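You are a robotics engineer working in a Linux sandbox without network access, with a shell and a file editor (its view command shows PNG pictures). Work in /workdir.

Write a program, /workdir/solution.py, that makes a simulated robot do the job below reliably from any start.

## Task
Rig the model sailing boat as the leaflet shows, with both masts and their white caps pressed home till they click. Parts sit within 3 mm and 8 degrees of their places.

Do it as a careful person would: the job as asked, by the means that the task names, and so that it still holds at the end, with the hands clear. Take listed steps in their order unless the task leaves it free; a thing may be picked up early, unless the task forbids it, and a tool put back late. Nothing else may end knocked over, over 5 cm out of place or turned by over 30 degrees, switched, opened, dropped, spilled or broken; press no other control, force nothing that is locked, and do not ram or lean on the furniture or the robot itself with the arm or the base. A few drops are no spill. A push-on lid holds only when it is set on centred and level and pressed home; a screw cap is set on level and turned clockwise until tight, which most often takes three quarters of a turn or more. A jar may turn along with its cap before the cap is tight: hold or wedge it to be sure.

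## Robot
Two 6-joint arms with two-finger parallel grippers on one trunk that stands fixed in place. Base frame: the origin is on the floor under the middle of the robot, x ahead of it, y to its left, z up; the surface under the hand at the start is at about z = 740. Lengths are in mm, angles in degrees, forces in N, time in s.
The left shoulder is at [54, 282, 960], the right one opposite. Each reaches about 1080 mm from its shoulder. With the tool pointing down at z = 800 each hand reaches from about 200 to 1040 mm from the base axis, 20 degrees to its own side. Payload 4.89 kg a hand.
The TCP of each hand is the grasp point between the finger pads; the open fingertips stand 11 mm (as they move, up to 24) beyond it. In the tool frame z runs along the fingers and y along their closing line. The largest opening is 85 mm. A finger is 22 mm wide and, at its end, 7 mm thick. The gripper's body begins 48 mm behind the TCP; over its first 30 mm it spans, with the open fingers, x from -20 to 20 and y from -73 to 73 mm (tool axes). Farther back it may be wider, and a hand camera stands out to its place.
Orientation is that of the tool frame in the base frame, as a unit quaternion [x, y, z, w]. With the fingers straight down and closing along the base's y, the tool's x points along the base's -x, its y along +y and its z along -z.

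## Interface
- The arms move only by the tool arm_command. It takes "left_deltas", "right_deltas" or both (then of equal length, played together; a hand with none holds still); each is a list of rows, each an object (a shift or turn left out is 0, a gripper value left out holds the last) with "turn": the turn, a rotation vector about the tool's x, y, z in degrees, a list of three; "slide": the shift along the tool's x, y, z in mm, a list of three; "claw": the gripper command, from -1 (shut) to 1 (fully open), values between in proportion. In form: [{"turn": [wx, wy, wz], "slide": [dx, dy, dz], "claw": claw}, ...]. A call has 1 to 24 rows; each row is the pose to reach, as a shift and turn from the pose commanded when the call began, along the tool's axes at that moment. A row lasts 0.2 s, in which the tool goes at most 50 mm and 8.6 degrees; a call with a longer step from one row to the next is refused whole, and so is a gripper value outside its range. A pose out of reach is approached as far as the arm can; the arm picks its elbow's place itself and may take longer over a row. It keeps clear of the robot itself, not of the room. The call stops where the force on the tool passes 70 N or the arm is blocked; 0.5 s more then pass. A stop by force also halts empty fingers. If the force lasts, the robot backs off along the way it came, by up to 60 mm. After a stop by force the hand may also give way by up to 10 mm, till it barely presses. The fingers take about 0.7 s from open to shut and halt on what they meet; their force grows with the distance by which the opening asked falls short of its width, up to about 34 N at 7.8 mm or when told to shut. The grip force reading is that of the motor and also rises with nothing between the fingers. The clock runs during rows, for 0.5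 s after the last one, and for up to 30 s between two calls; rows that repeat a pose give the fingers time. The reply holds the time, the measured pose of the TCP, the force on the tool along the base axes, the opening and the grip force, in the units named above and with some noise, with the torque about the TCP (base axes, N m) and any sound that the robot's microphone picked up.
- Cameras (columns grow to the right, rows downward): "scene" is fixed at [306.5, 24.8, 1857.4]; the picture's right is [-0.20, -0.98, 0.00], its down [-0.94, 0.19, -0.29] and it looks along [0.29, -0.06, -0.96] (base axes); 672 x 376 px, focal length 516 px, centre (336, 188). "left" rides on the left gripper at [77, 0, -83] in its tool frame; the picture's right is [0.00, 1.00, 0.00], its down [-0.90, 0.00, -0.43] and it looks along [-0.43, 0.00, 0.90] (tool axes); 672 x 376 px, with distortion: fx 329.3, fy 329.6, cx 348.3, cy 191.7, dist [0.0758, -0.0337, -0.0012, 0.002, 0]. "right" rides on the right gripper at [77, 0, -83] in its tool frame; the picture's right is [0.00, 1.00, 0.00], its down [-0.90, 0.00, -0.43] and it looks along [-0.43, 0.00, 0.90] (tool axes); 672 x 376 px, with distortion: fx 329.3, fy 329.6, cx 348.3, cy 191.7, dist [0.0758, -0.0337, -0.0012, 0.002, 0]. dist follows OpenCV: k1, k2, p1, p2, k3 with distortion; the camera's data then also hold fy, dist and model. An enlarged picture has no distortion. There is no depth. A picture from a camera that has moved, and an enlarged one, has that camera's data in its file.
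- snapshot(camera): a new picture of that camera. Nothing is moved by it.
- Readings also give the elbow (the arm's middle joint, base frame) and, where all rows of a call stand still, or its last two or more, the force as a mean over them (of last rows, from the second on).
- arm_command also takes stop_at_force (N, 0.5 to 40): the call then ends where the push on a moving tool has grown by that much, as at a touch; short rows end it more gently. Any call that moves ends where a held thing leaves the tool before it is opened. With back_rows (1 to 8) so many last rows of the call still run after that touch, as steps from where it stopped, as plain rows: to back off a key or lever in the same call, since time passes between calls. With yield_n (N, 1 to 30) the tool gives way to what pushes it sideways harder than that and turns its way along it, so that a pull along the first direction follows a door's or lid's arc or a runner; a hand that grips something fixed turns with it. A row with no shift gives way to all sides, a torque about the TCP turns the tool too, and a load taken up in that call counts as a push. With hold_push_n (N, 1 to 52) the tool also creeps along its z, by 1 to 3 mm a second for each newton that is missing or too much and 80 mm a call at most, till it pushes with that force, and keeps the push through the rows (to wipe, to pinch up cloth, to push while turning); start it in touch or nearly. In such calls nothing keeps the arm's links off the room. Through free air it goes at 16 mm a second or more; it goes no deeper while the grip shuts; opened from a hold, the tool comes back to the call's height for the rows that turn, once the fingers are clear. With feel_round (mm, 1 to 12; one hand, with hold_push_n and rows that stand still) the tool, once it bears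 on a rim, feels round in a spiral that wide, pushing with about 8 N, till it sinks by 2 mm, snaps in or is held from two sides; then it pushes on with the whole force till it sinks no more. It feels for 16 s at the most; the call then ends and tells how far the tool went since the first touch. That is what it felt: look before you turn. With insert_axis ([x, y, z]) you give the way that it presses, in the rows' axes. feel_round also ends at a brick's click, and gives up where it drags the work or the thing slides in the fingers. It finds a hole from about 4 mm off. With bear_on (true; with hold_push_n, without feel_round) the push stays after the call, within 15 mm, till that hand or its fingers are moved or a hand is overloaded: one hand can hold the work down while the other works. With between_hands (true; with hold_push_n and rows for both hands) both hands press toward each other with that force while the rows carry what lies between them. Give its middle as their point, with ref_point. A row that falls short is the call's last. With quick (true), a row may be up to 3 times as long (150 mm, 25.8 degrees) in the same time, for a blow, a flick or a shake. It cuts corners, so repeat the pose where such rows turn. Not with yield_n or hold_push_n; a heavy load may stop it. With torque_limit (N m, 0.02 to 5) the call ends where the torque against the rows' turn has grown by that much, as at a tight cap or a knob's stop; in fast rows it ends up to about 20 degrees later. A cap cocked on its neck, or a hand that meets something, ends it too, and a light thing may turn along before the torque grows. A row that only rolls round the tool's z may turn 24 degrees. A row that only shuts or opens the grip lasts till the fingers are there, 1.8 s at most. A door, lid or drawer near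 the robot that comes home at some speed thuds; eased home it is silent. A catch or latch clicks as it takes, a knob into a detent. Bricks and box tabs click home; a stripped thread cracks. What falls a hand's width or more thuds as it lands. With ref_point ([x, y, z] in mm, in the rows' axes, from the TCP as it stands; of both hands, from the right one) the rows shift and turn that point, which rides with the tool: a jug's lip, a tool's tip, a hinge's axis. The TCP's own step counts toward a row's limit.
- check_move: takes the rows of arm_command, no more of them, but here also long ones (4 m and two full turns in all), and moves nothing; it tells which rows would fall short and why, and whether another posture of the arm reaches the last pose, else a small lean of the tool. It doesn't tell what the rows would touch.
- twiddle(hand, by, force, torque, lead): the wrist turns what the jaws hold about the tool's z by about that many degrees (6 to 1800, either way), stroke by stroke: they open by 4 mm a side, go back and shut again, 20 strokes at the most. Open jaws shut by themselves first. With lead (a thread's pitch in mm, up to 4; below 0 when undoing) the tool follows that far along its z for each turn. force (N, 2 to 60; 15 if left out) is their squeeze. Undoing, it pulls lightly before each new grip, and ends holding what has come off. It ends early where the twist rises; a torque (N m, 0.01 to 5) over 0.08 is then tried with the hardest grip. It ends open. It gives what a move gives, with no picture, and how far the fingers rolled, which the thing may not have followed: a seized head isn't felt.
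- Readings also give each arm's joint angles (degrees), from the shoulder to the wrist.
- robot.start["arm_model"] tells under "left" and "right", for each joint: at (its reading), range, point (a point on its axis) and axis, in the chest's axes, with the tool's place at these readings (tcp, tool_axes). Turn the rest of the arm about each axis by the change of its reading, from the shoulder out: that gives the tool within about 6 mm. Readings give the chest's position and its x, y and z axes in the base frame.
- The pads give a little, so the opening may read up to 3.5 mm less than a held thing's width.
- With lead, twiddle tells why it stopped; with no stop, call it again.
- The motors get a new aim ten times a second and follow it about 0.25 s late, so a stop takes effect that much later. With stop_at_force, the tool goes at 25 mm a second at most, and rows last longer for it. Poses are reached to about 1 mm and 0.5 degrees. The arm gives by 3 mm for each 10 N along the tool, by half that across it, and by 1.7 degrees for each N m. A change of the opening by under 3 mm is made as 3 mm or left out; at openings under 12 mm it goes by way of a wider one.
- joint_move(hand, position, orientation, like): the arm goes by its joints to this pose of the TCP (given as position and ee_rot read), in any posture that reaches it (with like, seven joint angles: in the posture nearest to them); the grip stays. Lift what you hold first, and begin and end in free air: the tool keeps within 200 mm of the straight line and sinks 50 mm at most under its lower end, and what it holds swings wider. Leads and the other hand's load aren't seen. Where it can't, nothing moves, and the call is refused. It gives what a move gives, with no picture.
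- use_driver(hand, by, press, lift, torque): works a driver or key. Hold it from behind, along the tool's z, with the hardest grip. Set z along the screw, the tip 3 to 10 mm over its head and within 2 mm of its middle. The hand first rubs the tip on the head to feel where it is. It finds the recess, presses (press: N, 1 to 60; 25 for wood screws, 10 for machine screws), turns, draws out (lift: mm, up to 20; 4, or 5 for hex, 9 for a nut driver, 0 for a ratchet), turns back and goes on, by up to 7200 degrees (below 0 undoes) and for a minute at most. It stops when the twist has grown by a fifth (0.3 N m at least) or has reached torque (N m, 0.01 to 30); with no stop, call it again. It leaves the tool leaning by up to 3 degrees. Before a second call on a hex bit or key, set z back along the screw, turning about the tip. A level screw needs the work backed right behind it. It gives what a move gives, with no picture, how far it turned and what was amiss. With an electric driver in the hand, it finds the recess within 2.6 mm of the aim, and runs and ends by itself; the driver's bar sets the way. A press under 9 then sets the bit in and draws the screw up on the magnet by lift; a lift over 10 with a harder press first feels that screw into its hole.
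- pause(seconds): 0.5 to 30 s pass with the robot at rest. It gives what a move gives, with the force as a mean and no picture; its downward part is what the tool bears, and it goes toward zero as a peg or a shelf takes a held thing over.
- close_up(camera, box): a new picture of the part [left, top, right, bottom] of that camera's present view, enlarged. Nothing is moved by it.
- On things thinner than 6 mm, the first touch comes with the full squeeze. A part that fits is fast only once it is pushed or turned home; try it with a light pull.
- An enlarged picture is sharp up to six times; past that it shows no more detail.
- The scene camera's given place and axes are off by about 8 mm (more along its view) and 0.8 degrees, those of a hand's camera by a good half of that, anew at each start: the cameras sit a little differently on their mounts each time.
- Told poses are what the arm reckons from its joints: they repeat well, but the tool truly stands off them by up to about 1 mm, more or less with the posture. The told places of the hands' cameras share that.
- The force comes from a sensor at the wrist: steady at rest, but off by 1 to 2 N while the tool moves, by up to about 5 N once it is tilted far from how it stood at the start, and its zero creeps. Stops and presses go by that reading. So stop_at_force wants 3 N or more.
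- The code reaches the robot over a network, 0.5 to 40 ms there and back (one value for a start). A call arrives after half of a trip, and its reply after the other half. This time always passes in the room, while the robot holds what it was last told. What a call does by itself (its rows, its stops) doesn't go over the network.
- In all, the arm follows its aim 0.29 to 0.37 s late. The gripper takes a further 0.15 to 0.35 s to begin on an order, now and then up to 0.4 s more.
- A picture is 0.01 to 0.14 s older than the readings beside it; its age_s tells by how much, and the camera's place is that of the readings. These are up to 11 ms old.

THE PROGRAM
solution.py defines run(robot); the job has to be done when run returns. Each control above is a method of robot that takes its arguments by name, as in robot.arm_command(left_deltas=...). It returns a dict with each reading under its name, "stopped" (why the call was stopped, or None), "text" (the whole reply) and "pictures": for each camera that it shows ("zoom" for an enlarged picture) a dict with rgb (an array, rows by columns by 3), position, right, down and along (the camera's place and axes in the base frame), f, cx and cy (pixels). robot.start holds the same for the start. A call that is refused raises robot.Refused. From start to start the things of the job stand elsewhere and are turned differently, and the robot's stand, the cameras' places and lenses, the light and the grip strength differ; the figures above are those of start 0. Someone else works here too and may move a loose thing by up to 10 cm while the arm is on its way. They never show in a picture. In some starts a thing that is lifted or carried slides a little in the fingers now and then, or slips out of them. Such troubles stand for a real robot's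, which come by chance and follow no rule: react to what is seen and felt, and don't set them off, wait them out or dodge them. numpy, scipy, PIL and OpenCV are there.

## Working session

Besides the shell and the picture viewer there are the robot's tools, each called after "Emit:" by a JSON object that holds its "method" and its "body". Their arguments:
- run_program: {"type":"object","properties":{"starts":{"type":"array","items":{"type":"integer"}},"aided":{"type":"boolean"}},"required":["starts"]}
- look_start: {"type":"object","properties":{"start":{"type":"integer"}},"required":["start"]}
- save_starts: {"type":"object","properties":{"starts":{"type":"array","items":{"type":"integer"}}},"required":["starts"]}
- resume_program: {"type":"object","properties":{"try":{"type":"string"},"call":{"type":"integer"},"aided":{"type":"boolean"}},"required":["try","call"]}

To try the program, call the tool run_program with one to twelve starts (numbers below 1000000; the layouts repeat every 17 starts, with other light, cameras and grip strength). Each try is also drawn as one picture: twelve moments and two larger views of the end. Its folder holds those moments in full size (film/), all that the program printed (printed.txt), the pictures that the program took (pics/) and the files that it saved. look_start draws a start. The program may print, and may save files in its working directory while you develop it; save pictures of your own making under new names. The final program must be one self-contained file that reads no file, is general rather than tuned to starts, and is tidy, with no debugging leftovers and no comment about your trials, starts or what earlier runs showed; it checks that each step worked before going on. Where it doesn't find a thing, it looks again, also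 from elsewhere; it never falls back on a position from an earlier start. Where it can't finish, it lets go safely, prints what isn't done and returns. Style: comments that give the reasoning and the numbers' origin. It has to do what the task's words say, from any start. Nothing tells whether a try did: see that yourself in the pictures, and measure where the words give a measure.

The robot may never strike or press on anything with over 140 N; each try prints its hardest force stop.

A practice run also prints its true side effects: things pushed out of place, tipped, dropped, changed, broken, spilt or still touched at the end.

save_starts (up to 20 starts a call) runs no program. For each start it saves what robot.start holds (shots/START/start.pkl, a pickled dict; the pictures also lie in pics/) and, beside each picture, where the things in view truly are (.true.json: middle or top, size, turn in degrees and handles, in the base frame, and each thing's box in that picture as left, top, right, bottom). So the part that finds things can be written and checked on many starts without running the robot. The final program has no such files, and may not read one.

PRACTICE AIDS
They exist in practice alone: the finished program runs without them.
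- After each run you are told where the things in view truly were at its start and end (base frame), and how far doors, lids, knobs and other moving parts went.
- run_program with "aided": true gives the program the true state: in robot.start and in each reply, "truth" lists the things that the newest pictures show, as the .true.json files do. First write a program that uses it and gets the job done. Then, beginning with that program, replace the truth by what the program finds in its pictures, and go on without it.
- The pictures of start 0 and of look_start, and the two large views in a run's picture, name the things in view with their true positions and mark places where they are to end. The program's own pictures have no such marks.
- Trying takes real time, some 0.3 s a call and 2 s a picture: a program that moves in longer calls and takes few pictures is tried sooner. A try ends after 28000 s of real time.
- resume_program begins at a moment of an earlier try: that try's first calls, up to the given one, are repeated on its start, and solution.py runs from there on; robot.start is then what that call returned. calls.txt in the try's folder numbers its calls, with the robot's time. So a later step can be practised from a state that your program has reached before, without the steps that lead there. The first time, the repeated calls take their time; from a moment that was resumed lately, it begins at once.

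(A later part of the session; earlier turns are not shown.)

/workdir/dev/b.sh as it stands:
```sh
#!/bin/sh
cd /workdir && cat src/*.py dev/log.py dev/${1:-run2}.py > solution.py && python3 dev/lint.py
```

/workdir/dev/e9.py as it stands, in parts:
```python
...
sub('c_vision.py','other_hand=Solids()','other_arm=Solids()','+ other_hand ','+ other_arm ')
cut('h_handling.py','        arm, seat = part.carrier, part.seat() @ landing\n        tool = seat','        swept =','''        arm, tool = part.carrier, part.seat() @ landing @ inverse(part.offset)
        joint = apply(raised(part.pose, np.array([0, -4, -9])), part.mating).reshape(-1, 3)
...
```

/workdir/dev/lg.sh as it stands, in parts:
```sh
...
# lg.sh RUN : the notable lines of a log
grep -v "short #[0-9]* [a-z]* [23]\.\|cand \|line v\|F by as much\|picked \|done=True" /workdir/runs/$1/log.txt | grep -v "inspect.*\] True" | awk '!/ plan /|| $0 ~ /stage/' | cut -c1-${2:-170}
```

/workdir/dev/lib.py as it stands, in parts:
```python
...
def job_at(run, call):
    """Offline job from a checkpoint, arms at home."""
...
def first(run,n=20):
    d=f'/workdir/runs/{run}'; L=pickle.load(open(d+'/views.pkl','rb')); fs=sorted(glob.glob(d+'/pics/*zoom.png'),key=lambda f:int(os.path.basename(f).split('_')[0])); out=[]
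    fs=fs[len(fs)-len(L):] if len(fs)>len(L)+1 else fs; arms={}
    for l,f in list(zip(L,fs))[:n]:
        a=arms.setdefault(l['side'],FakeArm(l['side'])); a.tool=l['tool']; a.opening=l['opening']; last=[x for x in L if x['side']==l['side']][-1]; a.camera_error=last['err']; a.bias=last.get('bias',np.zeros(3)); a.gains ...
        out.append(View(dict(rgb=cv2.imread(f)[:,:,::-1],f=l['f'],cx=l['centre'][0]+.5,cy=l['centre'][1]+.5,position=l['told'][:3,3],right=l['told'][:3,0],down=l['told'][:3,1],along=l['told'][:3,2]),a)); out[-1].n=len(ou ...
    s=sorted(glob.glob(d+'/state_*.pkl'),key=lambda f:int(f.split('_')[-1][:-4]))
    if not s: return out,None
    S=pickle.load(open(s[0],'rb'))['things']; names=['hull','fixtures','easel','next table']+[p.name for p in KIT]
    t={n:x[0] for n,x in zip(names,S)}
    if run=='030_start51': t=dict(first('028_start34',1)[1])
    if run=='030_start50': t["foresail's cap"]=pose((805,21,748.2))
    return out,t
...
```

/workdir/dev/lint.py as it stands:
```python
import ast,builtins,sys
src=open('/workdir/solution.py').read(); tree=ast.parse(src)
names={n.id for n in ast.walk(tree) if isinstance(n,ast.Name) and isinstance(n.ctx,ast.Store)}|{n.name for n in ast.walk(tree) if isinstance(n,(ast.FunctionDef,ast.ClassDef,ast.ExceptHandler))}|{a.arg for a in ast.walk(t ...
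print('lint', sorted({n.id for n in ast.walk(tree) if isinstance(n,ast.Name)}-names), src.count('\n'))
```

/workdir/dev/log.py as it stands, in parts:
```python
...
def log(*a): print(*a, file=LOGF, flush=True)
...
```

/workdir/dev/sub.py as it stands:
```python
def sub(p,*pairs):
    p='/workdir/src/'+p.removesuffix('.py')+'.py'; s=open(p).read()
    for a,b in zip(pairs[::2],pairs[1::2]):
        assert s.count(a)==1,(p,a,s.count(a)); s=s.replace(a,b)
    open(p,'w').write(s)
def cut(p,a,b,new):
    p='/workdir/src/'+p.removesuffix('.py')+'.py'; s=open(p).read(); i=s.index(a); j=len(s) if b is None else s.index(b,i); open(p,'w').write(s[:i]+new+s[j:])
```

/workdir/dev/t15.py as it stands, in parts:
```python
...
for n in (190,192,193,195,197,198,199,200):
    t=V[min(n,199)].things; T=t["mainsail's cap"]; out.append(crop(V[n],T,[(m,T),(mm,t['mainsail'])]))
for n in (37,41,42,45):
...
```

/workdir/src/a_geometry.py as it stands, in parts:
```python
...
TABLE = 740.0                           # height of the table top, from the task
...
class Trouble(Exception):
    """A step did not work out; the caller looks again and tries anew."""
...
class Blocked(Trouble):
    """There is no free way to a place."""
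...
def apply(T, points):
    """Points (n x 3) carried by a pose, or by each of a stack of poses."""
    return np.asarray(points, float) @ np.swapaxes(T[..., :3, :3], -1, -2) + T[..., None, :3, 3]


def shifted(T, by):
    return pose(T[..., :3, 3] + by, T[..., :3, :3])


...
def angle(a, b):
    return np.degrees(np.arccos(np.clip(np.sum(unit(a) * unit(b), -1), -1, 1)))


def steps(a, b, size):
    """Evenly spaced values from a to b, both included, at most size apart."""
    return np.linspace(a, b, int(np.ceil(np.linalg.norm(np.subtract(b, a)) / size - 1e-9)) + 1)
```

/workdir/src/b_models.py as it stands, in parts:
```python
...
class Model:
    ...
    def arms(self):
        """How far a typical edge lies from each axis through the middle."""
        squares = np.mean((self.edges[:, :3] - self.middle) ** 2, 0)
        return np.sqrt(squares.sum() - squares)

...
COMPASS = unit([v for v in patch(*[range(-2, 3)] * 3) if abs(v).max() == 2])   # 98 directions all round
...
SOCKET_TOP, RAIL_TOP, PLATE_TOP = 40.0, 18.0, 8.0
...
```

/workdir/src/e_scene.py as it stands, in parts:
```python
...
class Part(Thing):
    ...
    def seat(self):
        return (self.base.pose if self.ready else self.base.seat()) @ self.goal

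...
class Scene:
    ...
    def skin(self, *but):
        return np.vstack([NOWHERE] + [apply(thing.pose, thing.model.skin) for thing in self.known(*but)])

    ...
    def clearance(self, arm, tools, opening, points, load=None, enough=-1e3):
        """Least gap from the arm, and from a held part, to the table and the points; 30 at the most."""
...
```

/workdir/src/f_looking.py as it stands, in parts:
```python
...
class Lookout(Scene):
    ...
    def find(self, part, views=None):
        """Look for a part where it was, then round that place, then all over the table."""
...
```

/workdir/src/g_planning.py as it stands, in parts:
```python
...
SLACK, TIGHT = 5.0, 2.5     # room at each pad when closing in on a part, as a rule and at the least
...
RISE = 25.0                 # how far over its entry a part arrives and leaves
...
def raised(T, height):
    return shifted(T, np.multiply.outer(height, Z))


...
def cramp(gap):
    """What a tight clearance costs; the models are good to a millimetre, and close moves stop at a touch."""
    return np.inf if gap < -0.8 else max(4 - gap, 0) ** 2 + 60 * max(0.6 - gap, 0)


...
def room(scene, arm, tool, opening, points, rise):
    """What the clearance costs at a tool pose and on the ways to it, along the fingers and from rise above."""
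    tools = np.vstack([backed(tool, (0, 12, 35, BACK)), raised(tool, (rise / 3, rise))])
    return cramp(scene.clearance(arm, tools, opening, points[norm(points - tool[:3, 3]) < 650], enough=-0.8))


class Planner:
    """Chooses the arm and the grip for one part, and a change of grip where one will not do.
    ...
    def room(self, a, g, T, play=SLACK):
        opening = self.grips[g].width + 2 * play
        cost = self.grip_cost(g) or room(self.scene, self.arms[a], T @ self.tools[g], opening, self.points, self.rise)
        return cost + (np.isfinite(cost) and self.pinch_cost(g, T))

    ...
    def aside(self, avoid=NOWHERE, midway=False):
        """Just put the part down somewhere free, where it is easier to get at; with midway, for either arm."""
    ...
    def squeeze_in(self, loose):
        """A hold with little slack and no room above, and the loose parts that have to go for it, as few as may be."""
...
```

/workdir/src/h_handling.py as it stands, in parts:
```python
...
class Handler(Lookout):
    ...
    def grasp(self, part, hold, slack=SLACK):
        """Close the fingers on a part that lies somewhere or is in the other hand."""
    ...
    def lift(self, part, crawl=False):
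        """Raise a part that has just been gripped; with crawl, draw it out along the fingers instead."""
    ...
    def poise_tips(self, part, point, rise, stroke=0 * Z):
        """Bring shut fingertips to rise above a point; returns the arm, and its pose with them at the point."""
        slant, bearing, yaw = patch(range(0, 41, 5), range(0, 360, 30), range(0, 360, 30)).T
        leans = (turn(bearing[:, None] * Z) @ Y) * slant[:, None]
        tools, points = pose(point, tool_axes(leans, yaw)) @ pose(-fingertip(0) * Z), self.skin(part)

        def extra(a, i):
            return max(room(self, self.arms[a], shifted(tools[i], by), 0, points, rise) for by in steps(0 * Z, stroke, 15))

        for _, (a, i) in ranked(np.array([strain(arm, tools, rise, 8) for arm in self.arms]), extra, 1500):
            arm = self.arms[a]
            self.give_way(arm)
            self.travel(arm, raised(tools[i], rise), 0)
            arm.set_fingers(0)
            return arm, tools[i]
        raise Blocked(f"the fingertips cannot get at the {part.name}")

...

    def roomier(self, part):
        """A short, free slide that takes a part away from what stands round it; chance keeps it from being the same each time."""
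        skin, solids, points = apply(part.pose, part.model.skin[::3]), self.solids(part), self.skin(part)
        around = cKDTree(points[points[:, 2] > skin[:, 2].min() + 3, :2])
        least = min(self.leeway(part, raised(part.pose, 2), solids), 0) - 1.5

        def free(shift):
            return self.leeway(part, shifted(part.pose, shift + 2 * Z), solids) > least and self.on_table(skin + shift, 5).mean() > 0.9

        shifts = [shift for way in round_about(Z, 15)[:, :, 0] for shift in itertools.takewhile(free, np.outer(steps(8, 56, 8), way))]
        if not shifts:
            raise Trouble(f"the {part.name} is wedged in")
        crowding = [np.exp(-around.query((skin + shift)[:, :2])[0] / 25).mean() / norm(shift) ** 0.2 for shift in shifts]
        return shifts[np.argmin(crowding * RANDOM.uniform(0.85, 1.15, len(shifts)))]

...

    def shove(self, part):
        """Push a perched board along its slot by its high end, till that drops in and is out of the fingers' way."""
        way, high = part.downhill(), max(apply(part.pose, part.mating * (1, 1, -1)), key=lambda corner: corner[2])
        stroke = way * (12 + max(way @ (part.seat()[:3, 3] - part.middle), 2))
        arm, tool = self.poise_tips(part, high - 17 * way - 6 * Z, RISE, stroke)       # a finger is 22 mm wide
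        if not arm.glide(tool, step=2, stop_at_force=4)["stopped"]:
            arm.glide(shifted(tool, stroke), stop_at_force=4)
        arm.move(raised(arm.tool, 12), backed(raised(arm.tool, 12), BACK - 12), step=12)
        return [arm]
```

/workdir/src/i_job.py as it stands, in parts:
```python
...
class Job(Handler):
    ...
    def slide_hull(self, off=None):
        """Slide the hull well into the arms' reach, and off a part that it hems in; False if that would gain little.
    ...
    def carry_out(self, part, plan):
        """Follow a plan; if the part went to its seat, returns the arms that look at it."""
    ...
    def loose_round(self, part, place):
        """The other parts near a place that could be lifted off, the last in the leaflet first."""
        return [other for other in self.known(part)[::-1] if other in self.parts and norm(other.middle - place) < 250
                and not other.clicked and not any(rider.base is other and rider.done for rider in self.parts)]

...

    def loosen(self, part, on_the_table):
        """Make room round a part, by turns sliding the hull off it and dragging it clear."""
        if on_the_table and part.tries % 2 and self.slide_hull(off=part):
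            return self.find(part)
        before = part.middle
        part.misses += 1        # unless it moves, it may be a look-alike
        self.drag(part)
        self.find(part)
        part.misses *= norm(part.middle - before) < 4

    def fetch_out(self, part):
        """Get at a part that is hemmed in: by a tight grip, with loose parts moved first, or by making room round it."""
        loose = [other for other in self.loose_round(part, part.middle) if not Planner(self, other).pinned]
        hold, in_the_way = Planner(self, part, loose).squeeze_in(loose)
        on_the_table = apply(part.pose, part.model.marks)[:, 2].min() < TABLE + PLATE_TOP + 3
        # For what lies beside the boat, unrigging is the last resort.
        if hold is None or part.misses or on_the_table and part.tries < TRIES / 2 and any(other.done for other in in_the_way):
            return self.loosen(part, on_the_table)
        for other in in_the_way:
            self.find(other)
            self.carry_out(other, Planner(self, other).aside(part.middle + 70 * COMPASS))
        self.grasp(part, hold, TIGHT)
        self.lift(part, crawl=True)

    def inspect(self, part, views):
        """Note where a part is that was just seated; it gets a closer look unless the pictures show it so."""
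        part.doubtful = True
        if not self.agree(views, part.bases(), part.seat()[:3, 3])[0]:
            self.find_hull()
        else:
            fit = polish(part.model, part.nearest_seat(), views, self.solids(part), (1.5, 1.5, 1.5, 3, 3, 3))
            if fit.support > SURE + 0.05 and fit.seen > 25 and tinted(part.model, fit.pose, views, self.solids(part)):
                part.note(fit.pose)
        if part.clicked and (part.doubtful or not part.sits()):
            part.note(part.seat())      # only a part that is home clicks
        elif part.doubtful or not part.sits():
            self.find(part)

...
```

```bash
cd /workdir && cut -c1-170 runs/042_start78/log.txt | grep -v "ink\|short" | head -70; cat src/d_arm.py | sed -n 1,159p
```

```text
  cand name board v0-1  [0.39 0.49] [732.5  65.2 773.8] yaw 90.3 tilt 2.2 0.4s
  cand name board v0-1 any [0.69 0.61 0.55] [711.1  98.1 780.6] yaw 89.7 tilt 90.0 1.9s
  cand name board v2-3  [0.86 0.81 0.68] [712.8  85.5 768.4] yaw 89.7 tilt 90.0 0.4s
  cand name board v4-5  [0.75 0.36] [712.4  85.8 765.9] yaw 89.4 tilt 65.8 0.3s
   shut empty #141
   #142  [735.3, 90.6, 820.4] F[4.3, 0.8, -1.3] o0.0 F by as much as was asked; the commanded pose now lies on th
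   #143  [725.0, 124.2, 800.2] F[0.1, 0.2, -0.5] o0.0 F by as much as was asked; the commanded pose now lies on th
  cand name board v6-7  [0.81 0.47] [706.5  90.4 763.3] yaw 91.0 tilt 90.0 0.4s
== name board done=False call 148 t=330
!! #148 advance: no way was found to get at the name board
  hull [664.9  66.1 740.6] yaw 90.9 tilt 0.2
== recovered call 156 t=371
  cand name board v11-12  [0.75] [707.1  90.3 763.1] yaw 91.2 tilt 90.0 0.4s
  cand name board v11-12 any [0.68 0.62 0.5 ] [705.9  90.5 763.2] yaw 89.8 tilt 90.0 1.8s
   shut empty #163
   #164  [725.9, 142.7, 790.2] F[1.1, 1.0, 0.7] o0.0 F by as much as was asked; the commanded pose now lies on th
   #165  [725.5, 161.4, 785.8] F[0.5, 0.9, 0.8] o0.0 F by as much as was asked; the commanded pose now lies on th
  cand name board v13-32 any [0.62 0.47 0.  ] [478.  208.5 769.3] yaw 90.0 tilt 21.3 3.5s
  cand name board v33-34  [0.57 0.44] [475.1 206.5 764.1] yaw 90.0 tilt 0.0 0.9s
  cand name board v33-34 any [0.56 0.56 0.45] [475.1 204.  764.1] yaw 90.0 tilt 0.0 2.0s
  cand name board v35-36  [0.36] [482.5 215.1 764.1] yaw 90.0 tilt 0.4 0.5s
  cand name board v35-36 any [0.62 0.36 0.44] [502.8 213.9 751. ] yaw -90.1 tilt 90.0 1.7s
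  cand name board v37-38  [0.51 0.36] [489.7 196.3 776.8] yaw 90.0 tilt 0.0 0.9s
  cand name board v37-38 any [0.51 0.51 0.44] [489.7 196.1 776.9] yaw 90.0 tilt 180.0 2.5s
  cand name board v39-40  [0.59 0.42 0.43] [472.7 211.1 774.1] yaw 92.2 tilt 4.1 0.8s
  cand name board v39-40 any [0.59 0.49 0.43] [454.9 196.2 751. ] yaw -90.1 tilt 90.0 2.4s
  cand name board v41-42  [0.81] [706.3  89.3 761.9] yaw 90.5 tilt 89.5 0.3s
== name board done=False call 217 t=498
!! #217 advance: no way was found to get at the name board
  hull [665.1  65.8 740.4] yaw 91.0 tilt 0.1
== recovered call 225 t=540
  cand name board v46-47  [0.64 0.66 0.37] [707.5  89.9 760.2] yaw 91.5 tilt 82.1 0.4s
  cand name board v46-47 any [0.93 0.78 0.75] [719.1  65.4 772.4] yaw 89.9 tilt 100.3 1.7s
  cand name board v48-49  [0.5  0.32 0.12] [712.6  69.6 766.2] yaw 92.2 tilt 89.2 0.4s
  cand name board v48-49 any [0.74 0.69 0.71] [705.4  89.7 762.1] yaw 90.3 tilt 94.4 2.0s
  cand name board v50-51  [0.8] [706.   89.2 762.4] yaw 90.6 tilt 94.3 0.4s
   #240  [727.9, 138.5, 844.0] F[-4.6, 2.3, 62.7] o0.0 
   #241  [728.9, 138.8, 841.4] F[2.6, 0.5, -1.7] o10.1 the force on the tool passed its limit at 76 N (the readings
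  hull [664.3  65.7 740.6] yaw 91.0 tilt 0.2
== recovered call 251 t=626
  cand name board v55-74 any [0.52 0.54 0.48] [483.1 211.7 766.3] yaw 90.1 tilt 0.0 3.4s
  cand name board v75-76  [0.71 0.68 0.41] [474.6 203.8 765.2] yaw 92.5 tilt 37.5 0.7s
  cand name board v75-76 any [0.68 0.67 0.73] [503.3 215.1 751. ] yaw -90.0 tilt 90.0 2.1s
  cand name board v77-78  [0.54 0.36] [490.7 202.3 770.2] yaw 90.0 tilt 0.3 0.8s
  cand name board v77-78 any [0.62 0.52 0.36] [479.8 230.  762.4] yaw -89.9 tilt 8.7 2.2s
  cand name board v79-80  [0.69 0.62 0.52] [497. 227. 768.] yaw -89.9 tilt 7.6 0.9s
  cand name board v79-80 any [0.55 0.5  0.53] [497.4 215.  762.5] yaw 90.0 tilt 0.0 2.3s
  cand name board v81-82  [0.62 0.63 0.57] [487.7 210.3 765.8] yaw 90.5 tilt 19.5 0.8s
  cand name board v81-82 any [0.64 0.57 0.62] [487.6 212.5 765.9] yaw 90.5 tilt 19.2 2.2s
  cand name board v84-85  [0.77] [705.4  89.9 762.9] yaw -89.5 tilt 90.0 0.3s
!! #305 advance: no way was found to get at the name board
  hull [664.4  65.8 740.4] yaw 91.2 tilt 0.1
== recovered call 315 t=762
  cand name board v89-90  [0.73] [706.   90.2 763.2] yaw -89.5 tilt 90.0 0.3s
  cand name board v89-90 any [0.73 0.73 0.73] [706.1  90.2 763.2] yaw -89.4 tilt 90.0 1.5s
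!! #319 advance: no way was found to get at the name board
  hull [664.3  66.  740.7] yaw 91.0 tilt 0.2
== recovered call 327 t=813
  cand name board v94-113 any [0.55 0.49 0.51] [461.8 225.5 751. ] yaw -90.2 tilt 90.0 3.7s
  cand name board v114-115  [0.68 0.62 0.6 ] [460.5 223.1 750.2] yaw -89.9 tilt 89.6 0.8s
  cand name board v114-115 any [0.62 0.53 0.49] [475.7 205.6 771.9] yaw 90.0 tilt 0.0 2.3s
  cand name board v116-117  [0.63 0.36 0.38] [475.4 212.1 765.9] yaw 89.9 tilt 0.0 0.8s
  cand name board v116-117 any [0.68 0.68 0.53] [503.  214.1 751. ] yaw -90.1 tilt 90.0 2.2s
  cand name board v118-119  [0.38 0.48 0.5 ] [503.  213.9 751. ] yaw -90.1 tilt 90.0 0.8s
  cand name board v118-119 any [0.48 0.39 0.5 ] [483.8 216.4 764. ] yaw 90.0 tilt 0.0 2.0s
  cand name board v120-121  [0.63 0.5  0.46] [490.5 215.2 762. ] yaw 90.1 tilt 24.3 0.8s
  cand name board v120-121 any [0.51 0.47 0.44] [483.5 202.3 778.1] yaw 90.1 tilt 21.2 2.3s
  cand name board v122-123  [0.62 0.56 0.39] [492.7 214.7 767.7] yaw 90.2 tilt 0.0 0.8s
  cand name board v122-123 any [0.63 0.57 0.56] [492.7 217.3 767.7] yaw 90.1 tilt 0.0 2.2s
  cand name board v124-125  [0.62 0.51 0.59] [492.3 215.5 764. ] yaw 90.1 tilt 0.0 0.8s


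# ---------------------------------------------------------------------------- arms

# Link lengths, as robot.start["arm_model"] gives them.
UPPER_ARM, FOREARM, WRIST_TO_TCP = 425.0, 392.2, 242.0
UPPER_ARM_ASIDE, WRIST_ASIDE, WRIST_AHEAD = 138.0, 133.3, 99.7
REACH = 808.0               # shoulder to wrist; at 817 the elbow is straight
LINK = 62.0                 # radius that covers the links and their joint housings
ROLL_LIMIT = 170.0          # the last joint stops at 175


def lean_and_yaw(R):
    """Tool axes as a lean of the fingers off the vertical (rotation vector) and a yaw."""
    lean = swing(-Z, R[:3, 2])
    x = turn(-lean) @ -R[:3, 0]
    return lean, np.degrees(np.arctan2(x[1], x[0]))


def tool_axes(lean, yaw):
    return turn(lean) @ turn(np.multiply.outer(yaw, Z)) @ DOWN


def wrap(degrees):
    return (degrees + 180) % 360 - 180


class Arm:
    """One arm: its readings, its inverse kinematics and its basic moves."""

    def __init__(self, robot, side):
        self.robot, self.side = robot, side
        self.sign = 1 if side == "left" else -1
        self.base = np.add(robot.start["chest position"], robot.start["arm_model"][side]["point"][0])
        self.camera_error = np.eye(4)   # true camera in the told camera's axes, found by calibration
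        self.bias = np.zeros(3)         # added to the told places, so that both arms agree
        self.gains = np.ones(3)         # the camera's white balance
        self.clicked = False            # set when a push fit is heard to snap
        self.read(robot.start)
        self.unloaded = self.force
        self.mount = inverse(self.tool) @ told_camera(robot.start["pictures"][side])
        self.home = pose((380, self.sign * 560, 1150), tool_axes(0 * Z, self.sign * 20))

    def read(self, reply):
        self.tool = pose(reply[self.side + "_position"] + self.bias, Rotation.from_quat(reply[self.side + "_ee_rot"]).as_matrix())
        self.force = np.array(reply[self.side + "_contact_force"], float)
        self.opening = max(0.0, reply[self.side + "_opening"])
        return self.listen(reply)

    def listen(self, reply):
        self.clicked |= bool(re.search("heard:.*(snap|click)", reply.get("text", "")))
        return reply

    @property
    def pose(self):
        return self.tool

    @property
    def body(self):
        """The gripper and the links."""
        links = Model(1e3)
        for a, b in itertools.pairwise(self.posture(self.tool)[2]):
            links.rod(a - 45 * unit(b - a), b + 45 * unit(b - a), 46, outline=False)
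        return gripper_model(round(self.opening)).solids.at(self.tool) + links.solids

    def skin(self, tool, opening, bare=False):
        """Surface points of the gripper (bare: without its fingers) and, roughly, of the links."""
        axes = np.vstack([steps(a, b, 25) for a, b in itertools.pairwise(self.posture(tool)[2])])
        hand = gripper_model(round(opening)).skin
        hand = hand[hand[:, 2] < -120] if bare else hand
        return np.vstack([apply(tool, hand), (axes[:, None] + 50 * COMPASS[::3]).reshape(-1, 3)])

    def posture(self, tools):
        """Elbow-up solution for tool poses: shoulder-to-wrist stretch, wrist roll, and the joints' places."""
        z = tools[..., :3, 2]
        hub = tools[..., :3, 3] - WRIST_TO_TCP * z - self.base
        radius = np.maximum(norm(hub[..., :2]), WRIST_ASIDE + 1)
        pan = np.arctan2(hub[..., 1], hub[..., 0]) + self.sign * np.arcsin(WRIST_ASIDE / radius)
        across = np.stack([-np.sin(pan), np.cos(pan), 0 * pan], -1)
        ahead = unit(np.cross(z, across))
        bend = hub - WRIST_AHEAD * ahead
        wrist = bend + self.sign * WRIST_ASIDE * across
        stretch = norm(wrist)
        along = np.minimum((stretch ** 2 + UPPER_ARM ** 2 - FOREARM ** 2) / (2 * stretch), UPPER_ARM)[..., None]
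        elbow = along * unit(wrist) + np.sqrt(UPPER_ARM ** 2 - along ** 2) * np.cross(unit(wrist), across)
        roll = np.degrees(np.arctan2(np.sum(tools[..., :3, 1] * ahead, -1), -np.sum(tools[..., :3, 0] * ahead, -1)))
        # The wrist locks up when the fingers point along the elbow's axis, and the gripper meets the forearm
        # when they point back at it.  These count like too far a stretch, as does coming nearer to the trunk
        # or the shoulders than check_move allows.
        front = self.base + np.stack([wrist, bend, hub, hub + WRIST_TO_TCP * z])
        awkward = np.max([500 * (abs(np.sum(z * across, -1)) - 0.93), 300 * (np.sum(z * unit(elbow - wrist), -1) - 0.55),
                          230 - stretch, 222 - radius, 157 - norm((front[-1] - self.base)[..., :2]),
                          257 - (front[..., 0] + 0.3 * np.maximum(self.sign * front[..., 1], -100)).min(0)], 0)
        shoulder = -self.sign * UPPER_ARM_ASIDE * across
        return np.maximum(stretch, REACH + awkward), roll, self.base + np.stack([shoulder, shoulder + elbow, elbow, wrist, bend, hub], -2)

    def reaches(self, tools, spare=0.0):
        stretch, roll, _ = self.posture(tools)
        return (stretch < REACH - spare) & (abs(roll) < ROLL_LIMIT - spare / 3)

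    def send(self, tools, claw=None, **options):
        """One call through the given tool poses, which are taken relative to where the tool is."""
        relative = inverse(self.tool) @ np.asarray(tools)
        rows = [{"slide": T[:3, 3].tolist(), "turn": turn_of(T[:3, :3]).tolist()} for T in relative]
        if claw is not None:
            rows[0]["claw"] = float(claw)
        return self.read(self.robot.arm_command(**{self.side + "_deltas": rows}, **options))

    def between(self, a, b, step, turn_step=7.5):
        """Tool poses from a (left out) to b: straight, and rolling the way the wrist can."""
        (lean0, yaw0), (lean1, yaw1) = lean_and_yaw(a), lean_and_yaw(b)
        if angle(a[:3, 0], b[:3, 0]) + angle(a[:3, 2], b[:3, 2]) < 20:
            spin = wrap(yaw1 - yaw0)
        else:
            roll = self.posture(a)[1] - self.posture(b)[1]      # the joint counts against the yaw
            spin = roll + wrap(yaw1 - yaw0 - roll)
        n = int(np.ceil(max(norm(b[:3, 3] - a[:3, 3]) / step, (abs(spin) + norm(lean1 - lean0)) / turn_step, 1)))
        t = np.arange(1, n + 1) / n
        return pose(a[:3, 3] + np.outer(t, b[:3, 3] - a[:3, 3]),
                    tool_axes(lean0 + np.outer(t, lean1 - lean0), yaw0 + t * spin))

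    def move(self, *goals, step=45.0, opening=None):
        """Go through free air by straight legs; a row is repeated at each corner so it isn't cut."""
        rows, at = [], self.tool
        for goal in goals:
            rows += list(self.between(at, goal, step)) + [goal]
            at = goal
        while rows:
            # A call's rows are turns from its first pose, so they must stay short of a half turn.
            call, rows = rows[:22], rows[22:]
            reply = self.send(call, None if opening is None else claw_for(opening))
            if reply["stopped"] or norm(self.tool[:3, 3] - call[-1][:3, 3]) > 40:
                raise Trouble(f"the {self.side} arm was stopped on its way")
        # After a push the commanded pose is no longer the true one; a second call makes up for that.
        if norm(self.tool[:3, 3] - goals[-1][:3, 3]) > 3:
            self.glide(goals[-1], step=8, stop_at_force=15)
        if norm(self.tool[:3, 3] - goals[-1][:3, 3]) > 6:
            raise Trouble(f"the {self.side} arm fell short of its goal")
        self.unloaded = self.force      # the sensor's zero depends on how the tool is turned

    def glide(self, *goals, step=1.3, **options):
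        """A short, slow move by straight legs, in one call."""
        legs = list(itertools.pairwise((self.tool,) + goals))
        step = max(step, sum(norm(b[:3, 3] - a[:3, 3]) for a, b in legs) / (23 - len(legs)))
        spin = max(2.5, sum(turned(a, b) for a, b in legs) / 8)
        return self.send([T for a, b in legs for T in self.between(a, b, step, spin)][:23] + [goals[-1]], **options)

    def set_fingers(self, opening):
        """Open or shut where the hand is; 0 squeezes with full force."""
        return self.send([self.tool] * 2, claw_for(opening))


def claw_for(opening):
    return np.clip(opening / 42.6 - 1, -1, 1)


def told_camera(picture):
    u, _, vt = np.linalg.svd(np.column_stack([picture[k] for k in ("right", "down", "along")]))
    return pose(picture["position"], u @ vt)
```

```bash
cd /workdir && grep -n "^   #\|^!!" runs/042_start78/log.txt | cut -c1-170 | sed -n 8,40p; sed -n '/class Scene/,$p' src/e_scene.py
```

```text
49:   #241  [728.9, 138.8, 841.4] F[2.6, 0.5, -1.7] o10.1 the force on the tool passed its limit at 76 N (the readings
50:!! #241 advance: the left arm fell short of its goal
70:!! #305 advance: no way was found to get at the name board
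78:!! #319 advance: no way was found to get at the name board
98:!! #386 advance: no way was found to get at the name board
108:!! #406 advance: no way was found to get at the name board
128:   #474  [706.6, 156.7, 847.4] F[1.3, 1.7, 4.1] o9.7 the force on the tool passed its limit at 70 N (the readings
129:!! #474 advance: the left arm was stopped on its way
135:!! #488 advance: no way was found to get at the name board
150:!! #550 advance: no way was found to get at the name board
157:   #566  [731.8, 133.3, 790.2] F[0.7, 1.0, -0.2] o0.0 F by as much as was asked; the commanded pose now lies on th
158:   #567  [731.8, 135.9, 790.2] F[1.3, 2.1, -0.4] o0.0 F by as much as was asked; the commanded pose now lies on th
176:!! #624 advance: no way was found to get at the name board
183:   #640  [732.3, 139.4, 789.9] F[0.9, 1.4, 0.5] o0.0 F by as much as was asked; the commanded pose now lies on th
184:   #641  [731.6, 154.9, 785.8] F[0.4, 2.0, -0.3] o0.0 F by as much as was asked; the commanded pose now lies on th
196:!! #685 advance: no way was found to get at the name board
200:!! #705 left: ['name board', 'aft keg', 'forward keg', 'orange thwart', 'green thwart', 'yellow thwart', 'pole 1', 'pole 2', 'pole 3', 'pole 4', 'pole 5', 'pole 6', '
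class Scene:
    """What is known of the table, and whether an arm can pass there."""

    def __init__(self, robot):
        self.robot = robot
        self.arms = [Arm(robot, "left"), Arm(robot, "right")]
        self.hull, self.fixtures = Thing("hull", hull_model()), Thing("fixtures", fixtures_model())
        self.easel, self.neighbour = Thing("easel", easel_model()), Thing("next table", neighbour_model())
        self.parts = kit_for(self.hull)

    def known(self, *but):
        things = [self.hull, self.fixtures, self.easel, self.neighbour] + self.parts
        return [thing for thing in things if thing.offset is not None and thing not in but]

    def solids(self, *but):
        return sum((thing.model.solids.at(thing.pose) for thing in self.known(*but)), Solids())

    def skin(self, *but):
        return np.vstack([NOWHERE] + [apply(thing.pose, thing.model.skin) for thing in self.known(*but)])

    def other(self, arm):
        return self.arms[1 - self.arms.index(arm)]

    def load(self, arm):
        return next((part for part in self.parts if part.carrier is arm), None)

    def on_table(self, points, margin=0.0):
        """Which points lie over the table, and not over the easel, by a margin."""
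        low, high = np.transpose([TABLE_X, TABLE_Y])
        q, (x, y, _) = apply(inverse(self.fixtures.pose), points)[:, :2], apply(inverse(self.easel.pose), points).T
        return ((q > low + margin) & (q < high - margin)).all(1) & ((x < SHEET_X + 5 - margin) | (abs(y) > 212 + margin))

    def obstacles(self, arm, *but):
        """Surface points of all that an arm must not touch, the other arm too."""
        other = self.other(arm)
        return np.vstack([self.skin(self.load(arm), *but), other.skin(other.tool, other.opening)])

    def clearance(self, arm, tools, opening, points, load=None, enough=-1e3):
        """Least gap from the arm, and from a held part, to the table and the points; 30 at the most."""
        solids = gripper_model(round(opening)).solids + (load.model.solids.at(load.offset) if load else Solids())
        corners = solids.corners().reshape(-1, 3)
        low, high, least = corners.min(0) - 30, corners.max(0) + 30, 30.0
        sparse = points[points[:, 2] > TABLE + 30][::7]
        for tool, joints in zip(tools, arm.posture(tools)[2]):
            q = (points - tool[:3, 3]) @ tool[:3, :3]
            q = q[((q > low) & (q < high)).all(1)]
            least = min(least, apply(tool, corners)[:, 2].min() - TABLE, solids.gap(q, 30), joints[:, 2].min() - LINK - TABLE)
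            for a, b in itertools.pairwise(joints):
                along = np.clip((sparse - a) @ (b - a) / np.sum((b - a) ** 2), 0, 1)
                least = min(least, norm(sparse - a - along[:, None] * (b - a)).min(initial=1e3) - LINK)
            if least < enough:
                break
        return least

    def route(self, arm, start, goal, opening):
        """Corners of a clear way to the goal: straight, else over the top, else round by the side."""
        load, points = self.load(arm), self.obstacles(arm)
        margin = min(22, self.clearance(arm, np.array([start, goal]), opening, points, load) - 1.5)
        margin = max(margin, -2) if load else margin        # a load that is hooked under something must not be dragged
        spare = min(REACH - arm.posture(start)[0], 0) - 6

        def corner(T, height, inward):
            by = inward * unit((arm.base - T[:3, 3]) * (1, 1, 0))
            return shifted(T, by + max(0, height - T[2, 3]) * Z)

        def routes():
            yield [goal]
            for rise, inward in sorted(itertools.product(range(0, 330, 45), (0, 70, 150)), key=sum):
                height = min(start[2, 3], goal[2, 3]) + rise
                yield [corner(start, height, inward), corner(goal, height, inward), goal]
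            for _ in range(150):
                a, b = (shifted(T, RANDOM.uniform((-120, -120, 0), (120, 120, 200))) for T in (start, goal))
                between = pose(RANDOM.uniform((400, -350, 950), (800, 350, 1200)), arm.between(a, b, 1e3, 40)[0, :3, :3])
                yield [a, between, b, goal] if RANDOM.random() < 0.5 else [a, b, goal]

        for corners in routes():
            tools = np.vstack([arm.between(a, b, 18) for a, b in itertools.pairwise([start] + corners)])
            if arm.reaches(tools, spare).all() and self.clearance(arm, tools, opening, points, load, margin) >= margin:
                return corners
        if start is arm.home or goal is arm.home:
            raise Blocked(f"no clear way for the {arm.side} arm")
        return self.route(arm, start, arm.home, opening) + self.route(arm, arm.home, goal, opening)

    def travel(self, arm, goal, opening=None):
        """Move through free air, setting the fingers on the way unless they hold something."""
        loaded = self.load(arm) is not None
        corners = self.route(arm, arm.tool, goal, arm.opening if opening is None else max(opening, arm.opening))
        arm.move(*corners, step=30 if loaded else 45, opening=None if loaded else opening)

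    def give_way(self, to):
        """Park the other arm; if this one bars its way, this one is parked first."""
        arm = self.other(to)
        if norm(arm.tool[:3, 3] - arm.home[:3, 3]) > 20 and not self.load(arm):
            try:
                self.travel(arm, arm.home)
            except Blocked:
                self.travel(to, to.home)
                self.travel(arm, arm.home)
```

```bash
cd /workdir/dev && cat > e.py <<'EOF'
from sub import *
cut('h_handling', '    def roomier(self, part):', '    def shove(self, part):', '')
sub('h_handling', '''            return max(room(self, self.arms[a], shifted(tools[i], by), 0, points, rise) for by in steps(0 * Z, stroke, 15))
''', '''            # The hand arrives at speed, with no stop at a touch, so it needs more room there.
            arrival = cramp(self.clearance(self.arms[a], raised(tools[i], rise)[None], 0, points) - 4)
            return arrival + max(room(self, self.arms[a], shifted(tools[i], by), 0, points, rise) for by in steps(0 * Z, stroke, 15))
''', '''        raise Blocked(f"the fingertips cannot get at the {part.name}")''', '''        raise Trouble(f"the fingertips cannot get at the {part.name}")''')
cut('i_job', '    def loosen(self, part, on_the_table):', '    def inspect(self, part, views):', '''    def fetch_out(self, part):
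        """Get at a part that is hemmed in: by a tight grip, with loose parts moved first, or by sliding the hull off it."""
        loose = [other for other in self.loose_round(part, part.middle) if not Planner(self, other).pinned]
        hold, in_the_way = Planner(self, part, loose).squeeze_in(loose)
        on_the_table = apply(part.pose, part.model.marks)[:, 2].min() < TABLE + PLATE_TOP + 3
        # For what lies beside the boat, unrigging is the last resort.
        awkward = hold is None or part.misses or any(other.done for other in in_the_way)
        if awkward and on_the_table and self.slide_hull(off=part):
            return self.find(part)
        if hold is None:
            part.misses += 1        # it may be a look-alike
            raise Trouble(f"no way was found to grip the {part.name}")
        for other in in_the_way:
            self.find(other)
            self.carry_out(other, Planner(self, other).aside(part.middle + 70 * COMPASS))
        self.grasp(part, hold, TIGHT)
        self.lift(part, crawl=True)

''')
EOF
python3 e.py; cd ..; dev/b.sh run3; grep -n "round_about\|itertools.takewhile" src/*.py | cut -c1-120; cat dev/lib.py | head -60
```

```text
lint [] 2666
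src/a_geometry.py:64:def round_about(axis, step):
src/b_models.py:240:        for R in round_about(Z, 30):
src/b_models.py:320:    for R in round_about(Z, 8):
src/e_scene.py:126:    half_turns, spins = turn([0 * Z, 180 * Z]), round_about(Z, 6)
src/e_scene.py:127:    radial, corners = round_about(Z, 15)[:, :, 0], (-7, 7)
src/e_scene.py:160:    grips = [grip for y in (25, 40, 55, 70, 110) for closing in round_about(Y, 15)[:, :, 0]
src/e_scene.py:170:             *grips_at([(-50, 0, 10.7)], round_about(turn(-13 * Y) @ X, 30) @ Y, 8, (3,), 12),
import glob,pickle,json,sys,time,os
for _f in sorted(glob.glob('/workdir/src/*.py')): exec(compile(open(_f).read(),_f,'exec'))
np.set_printoptions(precision=2,suppress=True,linewidth=170)
STARTS=[17,18,19,20,21,22,24,25,27,28,29,31]
def raw(start):
    d=glob.glob(f'/workdir/runs/01[23]_start{start}')[0]
    V=pickle.load(open(d+'/views.pkl','rb'))
    for v,f in zip(V,sorted(glob.glob(d+'/pics/*zoom.png'))): v['rgb']=cv2.imread(f)[:,:,::-1].copy()
    return V
def truth(start):
    out={}
    for f in glob.glob(f'/workdir/shots/{start%17}/pics/*.true.json'):
        for t in json.load(open(f))['things']: out[(t['name'],tuple(t['centre']))]=t
    return list(out.values())
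class FakeArm:
    def __init__(s,side): s.side=side; s.camera_error=np.eye(4); s.bias=np.zeros(3); s.gains=np.ones(3)
def views_of(start,cal=True):
    arms={s:FakeArm(s) for s in('left','right')}; out=[]
    for v in raw(start):
        a=arms[v['side']]; a.tool=v['tool']; a.opening=v['opening']; w=View(v,a); w.kind=v['kind']; out.append(w)
    if cal:
        c=pickle.load(open(f'/tmp/cal{start}.pkl','rb'))
        for s in arms: arms[s].camera_error=c[s]
    return arms,out
def overlay(view,items,others=None):
    im=view.rgb[:,:,::-1].copy()
    for m,T in items:
        e=m.edges[in_sight(m,T,view,others or Solids())]
        for u in view.project(outline(e,T,view.eye)[0])[0]: cv2.circle(im,tuple((u*16).astype(int)),14,(255,0,255),-1,cv2.LINE_AA,4)
    return im
def show(ims,cols=2,scale=1,out='/tmp/m.png'):
    ims=list(ims)
    while len(ims)%cols: ims.append(ims[0]*0)
    cv2.imwrite(out,cv2.resize(np.vstack([np.hstack(ims[i:i+cols]) for i in range(0,len(ims),cols)]),None,fx=scale,fy=scale,interpolation=cv2.INTER_AREA))
def brief(T): return f'{T[:3,3].round(1)} yaw {np.degrees(np.arctan2(T[1,0],T[0,0])):.1f} tilt {angle(T[:3,2],Z):.1f}'
def logged(run):
    run=run.replace("s","_start")
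    d=sorted(glob.glob(f'/workdir/runs/{run}*'),key=len)[0]; L=pickle.load(open(d+'/views.pkl','rb')); fs=sorted(glob.glob(d+'/pics/*zoom.png'),key=lambda f:int(os.path.basename(f).split('_')[0])); out=[]
    for l,f in zip(L,fs[len(fs)-len(L):] if len(fs)>len(L)+1 else fs):
        a=FakeArm(l['side']); a.tool=l['tool']; a.opening=l['opening']; last=[x for x in L if x['side']==l['side']][-1]; a.camera_error=last['err']; a.bias=last.get('bias',np.zeros(3)); a.gains=last.get('gains',a.gains)
        v=View(dict(rgb=cv2.imread(f)[:,:,::-1],f=l['f'],cx=l['centre'][0]+.5,cy=l['centre'][1]+.5,position=l['told'][:3,3],right=l['told'][:3,0],down=l['told'][:3,1],along=l['told'][:3,2]),a); v.things=l['things']; v.n=len(out); out.append(v)
    return out
def plain(v): return v.rgb[:,:,::-1].copy()

def job_at(run, call):
    """Offline job from a checkpoint, arms at home."""
    g={}; 
    if 'restore' not in globals(): exec(open('/workdir/dev/log.py').read().replace("open('log.txt', 'w')","sys.stdout"),globals())
    path=f'/workdir/runs/{run.replace("s","_start")}/state_{call}.pkl'; S=pickle.load(open(path,'rb'))
    class R:
        start=S['start']
        def pause(s,**k): return S['start']
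    j=restore(Job,R(),path)
    for a in j.arms: a.tool=a.home
    return j
def first(run,n=20):
    d=f'/workdir/runs/{run}'; L=pickle.load(open(d+'/views.pkl','rb')); fs=sorted(glob.glob(d+'/pics/*zoom.png'),key=lambda f:int(os.path.basename(f).split('_')[0])); out=[]
    fs=fs[len(fs)-len(L):] if len(fs)>len(L)+1 else fs; arms={}
    for l,f in list(zip(L,fs))[:n]:
        a=arms.setdefault(l['side'],FakeArm(l['side'])); a.tool=l['tool']; a.opening=l['opening']; last=[x for x in L if x['side']==l['side']][-1]; a.camera_error=last['err']; a.bias=last.get('bias',np.zeros(3)); a.gains=last.get('gains',a.gains)
```

```bash
cd /workdir/dev && cat > t.py <<'EOF'
from lib import *
import io, contextlib
for s in (80,81,82,84,85,86,87,88,89,90,95):
    L=[l for l in open(f'/workdir/runs/037_start{s}/log.txt') if l.startswith('== ') and 'done=True' in l]
    out=[]
    for name in ('name board','mainsail done','foresail done',"mainsail's cap","foresail's cap"):
        l=[l for l in L if l.startswith('== '+name)][-1]; call=int(l.split('call ')[1].split()[0])
        with contextlib.redirect_stdout(io.StringIO()): j=job_at(f'037s{s}',call)
        part=next(p for p in j.parts if p.name==name.replace(' done',''))
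        j.give_way=lambda *a:0; j.travel=lambda *a:0
        for a in j.arms: a.set_fingers=lambda *a:0
        crown=apply(part.seat(),[part.crown])[0]
        try:
            arm,tool=j.poise_tips(part,crown,RISE+3)
            r=f'{angle(tool[:3,2],-Z):.0f}/{j.clearance(arm,raised(tool,RISE+3)[None],0,j.skin(part)):.0f}'
            if part.slotted:
                for sg in (1,-1):
                    way=sg*part.seat()[:3,0]; high=crown-way*45+8*Z
                    arm,tool=j.poise_tips(part,high-17*way-6*Z,RISE,way*20); r+=f',{angle(tool[:3,2],-Z):.0f}'
        except Trouble as e: r=str(e)
        out.append(r)
    sys.stdout.write(f'{s} {out}\n')
EOF
timeout 500 python3 t.py 2>&1 | tail -14
```

```text
80 ['0/7,5,0', '0/30', '0/30', '0/30', '0/30']
81 ['0/7,0,0', '0/30', '0/30', '0/30', '0/30']
82 ['0/7,0,0', '0/30', '0/30', '0/30', '0/30']
84 ['0/7,0,0', '0/30', '0/30', '0/30', '0/30']
85 ['0/7,0,0', '0/30', '0/30', '0/30', '0/30']
86 ['5/6,15,5', '5/30', '0/30', '5/30', '0/30']
87 ['0/7,0,0', '0/30', '0/30', '0/30', '0/30']
88 ['5/6,5,0', '10/30', '5/30', '10/30', '5/30']
89 ['10/6,5,0', '0/30', '0/30', '0/30', '0/30']
90 ['0/7,0,0', '0/30', '0/30', '0/30', '0/30']
95 ['0/7,0,0', '0/30', '0/30', '0/30', '0/30']
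```

```bash
cd /workdir && cat src/a_geometry.py | head -50; grep -n "#\|\"\"\"" src/b_models.py src/c_vision.py | cut -d: -f3- | sed 's/^ *//' | grep -o "#.*\|\"\"\".*" | cut -c1-170; sed -n 1,/'^class Scene'/p src/e_scene.py | grep -o "#.*\|\"\"\".*" | cut -c1-170; awk 'length>140' src/*.py | wc -l; cat dev/lint.py
```

```text
"""Rig the model sailing boat as its leaflet shows.

The program holds a measured 3-D model of the hull, of the fixtures the kit lies on and of every
part.  It finds them by fitting these models to the hand cameras' pictures, plans each pick and
place against the same models, lines a held part up with its place in one picture that shows both,
lowers it by feel and looks again to see that it sits.  Lengths are in mm, angles in degrees.
"""
import collections
import contextlib
import functools
import heapq
import itertools
import re

import cv2
import numpy as np
from scipy.optimize import least_squares
from scipy.spatial import cKDTree
from scipy.spatial.transform import Rotation

X, Y, Z = np.eye(3)
TABLE = 740.0                           # height of the table top, from the task
DOWN = np.diag([-1.0, 1.0, -1.0])       # tool axes with the fingers straight down
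RANDOM = np.random.default_rng(0)


class Trouble(Exception):
    """A step did not work out; the caller looks again and tries anew."""


class HemmedIn(Trouble):
    """A part lies where no hand can get at it."""


class Blocked(Trouble):
    """There is no free way to a place."""


# ---------------------------------------------------------------------------- geometry

def norm(v):
    return np.linalg.norm(v, axis=-1)


def unit(v):
    v = np.asarray(v, float)
    return v / np.maximum(norm(v), 1e-9)[..., None]


def turn(vector):
# ---------------------------------------------------------------------------- models
# All sizes below were measured in enlarged hand-camera pictures of the kit and the gripper.
"""Boxes and cylinders (axis along their z), for telling what hides or touches what."""
"""Least distance from a solid to a point, below zero inside it, and at most limit."""
"""Which of the points one of the solids hides from the eye."""
# so a solid doesn't hide its own edges
"""A rigid thing as solids, edge samples for fitting, and colour probes for searching."""
# between edge samples, and between skin points
# the directions that point up when it is at rest
# point, tangent, radius and sides, as trace takes them
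# colour name -> points that show it, the main colour first
# points on the surface
# rows of points across the print on the face toward +y
"""Add edge samples.  With a signed radius they lie on a rod's axis and stand for its outline.
"""
"""edges: "all", "upper" (it stands on something) or None."""
# so that what lies in a thin plate is deep inside it
"""A block with an oblong hole; top is the middle of its mouth."""
"""A bar from a to b, both in a plane x = const or y = const; depth is across that plane."""
"""The model's outermost points."""
"""How far a typical edge lies from each axis through the middle."""
"""A hundred or so of the edge samples, and which of them show from each COMPASS direction."""
# 98 directions all round
# The hull's axes: origin on the table under the middle of its keel, x to the bow, y to port.
# the thwarts, with the steps below
# their pins, off the centre line
# the poles' pins, from forward
# floor of the hull, top of its stand
"""Middle of the 8 mm wide gunwale."""
# transom
# stem post
# The fixtures' axes: origin on the table under the middle of the tray, x toward the leaflet.
# Tray, pole rack and mast holder are screwed down, and the leaflet's easel stands behind them.
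# the leaflet's lower edge
"""The leaflet, an A3 sheet, leans back on a foot plate about opposite the tray; the fixtures' axes."""
"""The next table adjoins the mast holder's end, with its own easel and toy; it is left alone."""
# the black hoops
"""Origin in the middle of the open underside; the top is a blunt cone."""
"""The name is printed on both faces, in their upper half."""
"""Origin in the eye, y along the shaft."""
# the square foot of the masts and of the oar's post
"""Origin under the post's shoulder, the blade toward -x."""
# from the bow to the sails, set by the masts' square feet
# shoulder to masthead; a 10 mm brass peg follows
"""Origin under the collar, z up the mast, x along the sail."""
# the sprit
# the cloth, strip by strip
# its stripe is the one colour that nothing else has
"""How far the fingertips stand beyond the TCP; they swing on 57 mm links."""
"""The gripper in its tool axes; the two pads come first."""
# cable plug
# camera, with room for its mount to vary
# ---------------------------------------------------------------------------- vision
# Hue, saturation and brightness (against the table's) of each material, from shade to glare.
# red, green and blue of the table, to a camera without a colour cast
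# legibility of a face that is out of sight: between print and none
"""1 between the limits, falling to 0 at the given distance outside them."""
"""Bilinear samples at pixel places (a x b x 2); zero outside the picture."""
"""An enlarged (so undistorted) picture of a hand camera."""
# to whole pixels' middles
# all but the camera itself
"""The picture on a square-root scale, so that edges in the shade count like lit ones."""
"""A colour's likeness, or the edges' directions, blurred and shrunk by 2 ** level (1 or more)."""
# the hue of a grey is noise; the light is warm
"""Thin edges as vectors at twice their normal's angle, so that dark-light and light-dark agree."""
"""The edge nearest to each pixel place along its normal: offset (px) and a weight of 0 to 1."""
# A crest counts if it is stronger than the grain and runs within 35 degrees of the model's edge.
"""Gains that take out a camera's colour cast, from views of which the table is the larger and least red part."""
# so that what is burnt out stays white
"""Edge samples in the base frame with their tangents, as seen from the eye; T may be a stack."""
"""All sharp edges, and the soft ones of which just one face looks at the eye (given in the model's axes)."""
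"""Pull a model's edges onto the pictures' edges by robust least squares.
"""
# How the edge moves along its normal for each millimetre that the point moves.
"""The best refinement from several starts: shading lines leave false fits a millimetre from the true one."""
"""Do the model's colours show where they should?  Edges alone can be borrowed from other things."""
"""How plainly strokes show where the lettering should be, on whichever faces are in sight.
"""
"""How well each of many poses agrees with the masked views, blurred by so many millimetres."""
# A pose of which little is in sight earns little, and one that sinks into the table is marked down.
"""Quarter-size picture of how far off the given surface points, or the fingers, end the view."""
# closes the gaps
"""For each view: how far it reaches, and what a colour counts for where a known thing explains it."""
"""Indices of the best poses, leaving out those that put the model about where a better one does."""
"""Improve rough poses by random trial at ever less blur; free scales the shifts and turns tried."""
"""Random poses, resting or leaning, that put the model's main colour on a pixel of that colour.
"""
# Most things lie on the table or on a plate; a dropped one may be up on the hull.
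"""Correct a hand camera's told place so that views from all round agree on a thing standing at T."""
# the told place may be 15 mm off, more than edges can be paired across
# The arm's own errors add some 0.4 mm and 0.08 degrees to each view.
# ---------------------------------------------------------------------------- the things on the table
"""A model and its pose, which is kept relative to whatever carries it."""
# it has to be looked for before it is touched
"""Every way, 15 degrees apart, to pinch at the points.
"""
"""A part of the kit.
"""
# the grip it is held by, and its pose in the hand just after
# troubles since it was gripped
# attempts in a row to grip it
# how often it was put down on the table
# by the point gripped
"""Is all in place that is to carry it?"""
"""What the part is to rest on, from the hull up."""
"""Of the poses in which it would look as it does at T, the one that is turned least from its own."""
"""Take it to be at T; if that is its seat, it rides there, in the one of its symmetries that the goal names."""
"""Is it in its place?  The task allows 3 mm and 8 degrees; the rest is left for errors of measuring."""
"""Is it far enough into its seat to be pushed home?"""
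"""Is one end of it down in its slot, and the other up on the rim?"""
"""The level direction from its higher end to its lower one."""
"""The parts in the leaflet's order."""
# The slot is so close under the hull's side that the hand must lean outward by 6 degrees and hold
# the board by its end, where the finger passes between two pins.  The board drops the last 2 mm.
# Leaning by 10 it goes in less deep, but the hand may then slant toward the bow, which adds reach.
# The other grips are for a board that has dropped, and lies flat or leans on something.
# What is round and lies on its side is stood up by a slanting hand, with the pads' corners.
# If it has rolled against something, it is first fetched out by its ends.
# The oar goes in upright; its blade's weight then tips it within the play of its peg.
# Only the masthead and the collar are free of the sail.
3
import ast,builtins,sys
src=open('/workdir/solution.py').read(); tree=ast.parse(src)
names={n.id for n in ast.walk(tree) if isinstance(n,ast.Name) and isinstance(n.ctx,ast.Store)}|{n.name for n in ast.walk(tree) if isinstance(n,(ast.FunctionDef,ast.ClassDef,ast.ExceptHandler))}|{a.arg for a in ast.walk(tree) if isinstance(a,ast.arg)}|{(a.asname or a.name) for a in ast.walk(tree) if isinstance(a,ast.alias)}|set(dir(builtins))
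print('lint', sorted({n.id for n in ast.walk(tree) if isinstance(n,ast.Name)}-names), src.count('\n'))
```

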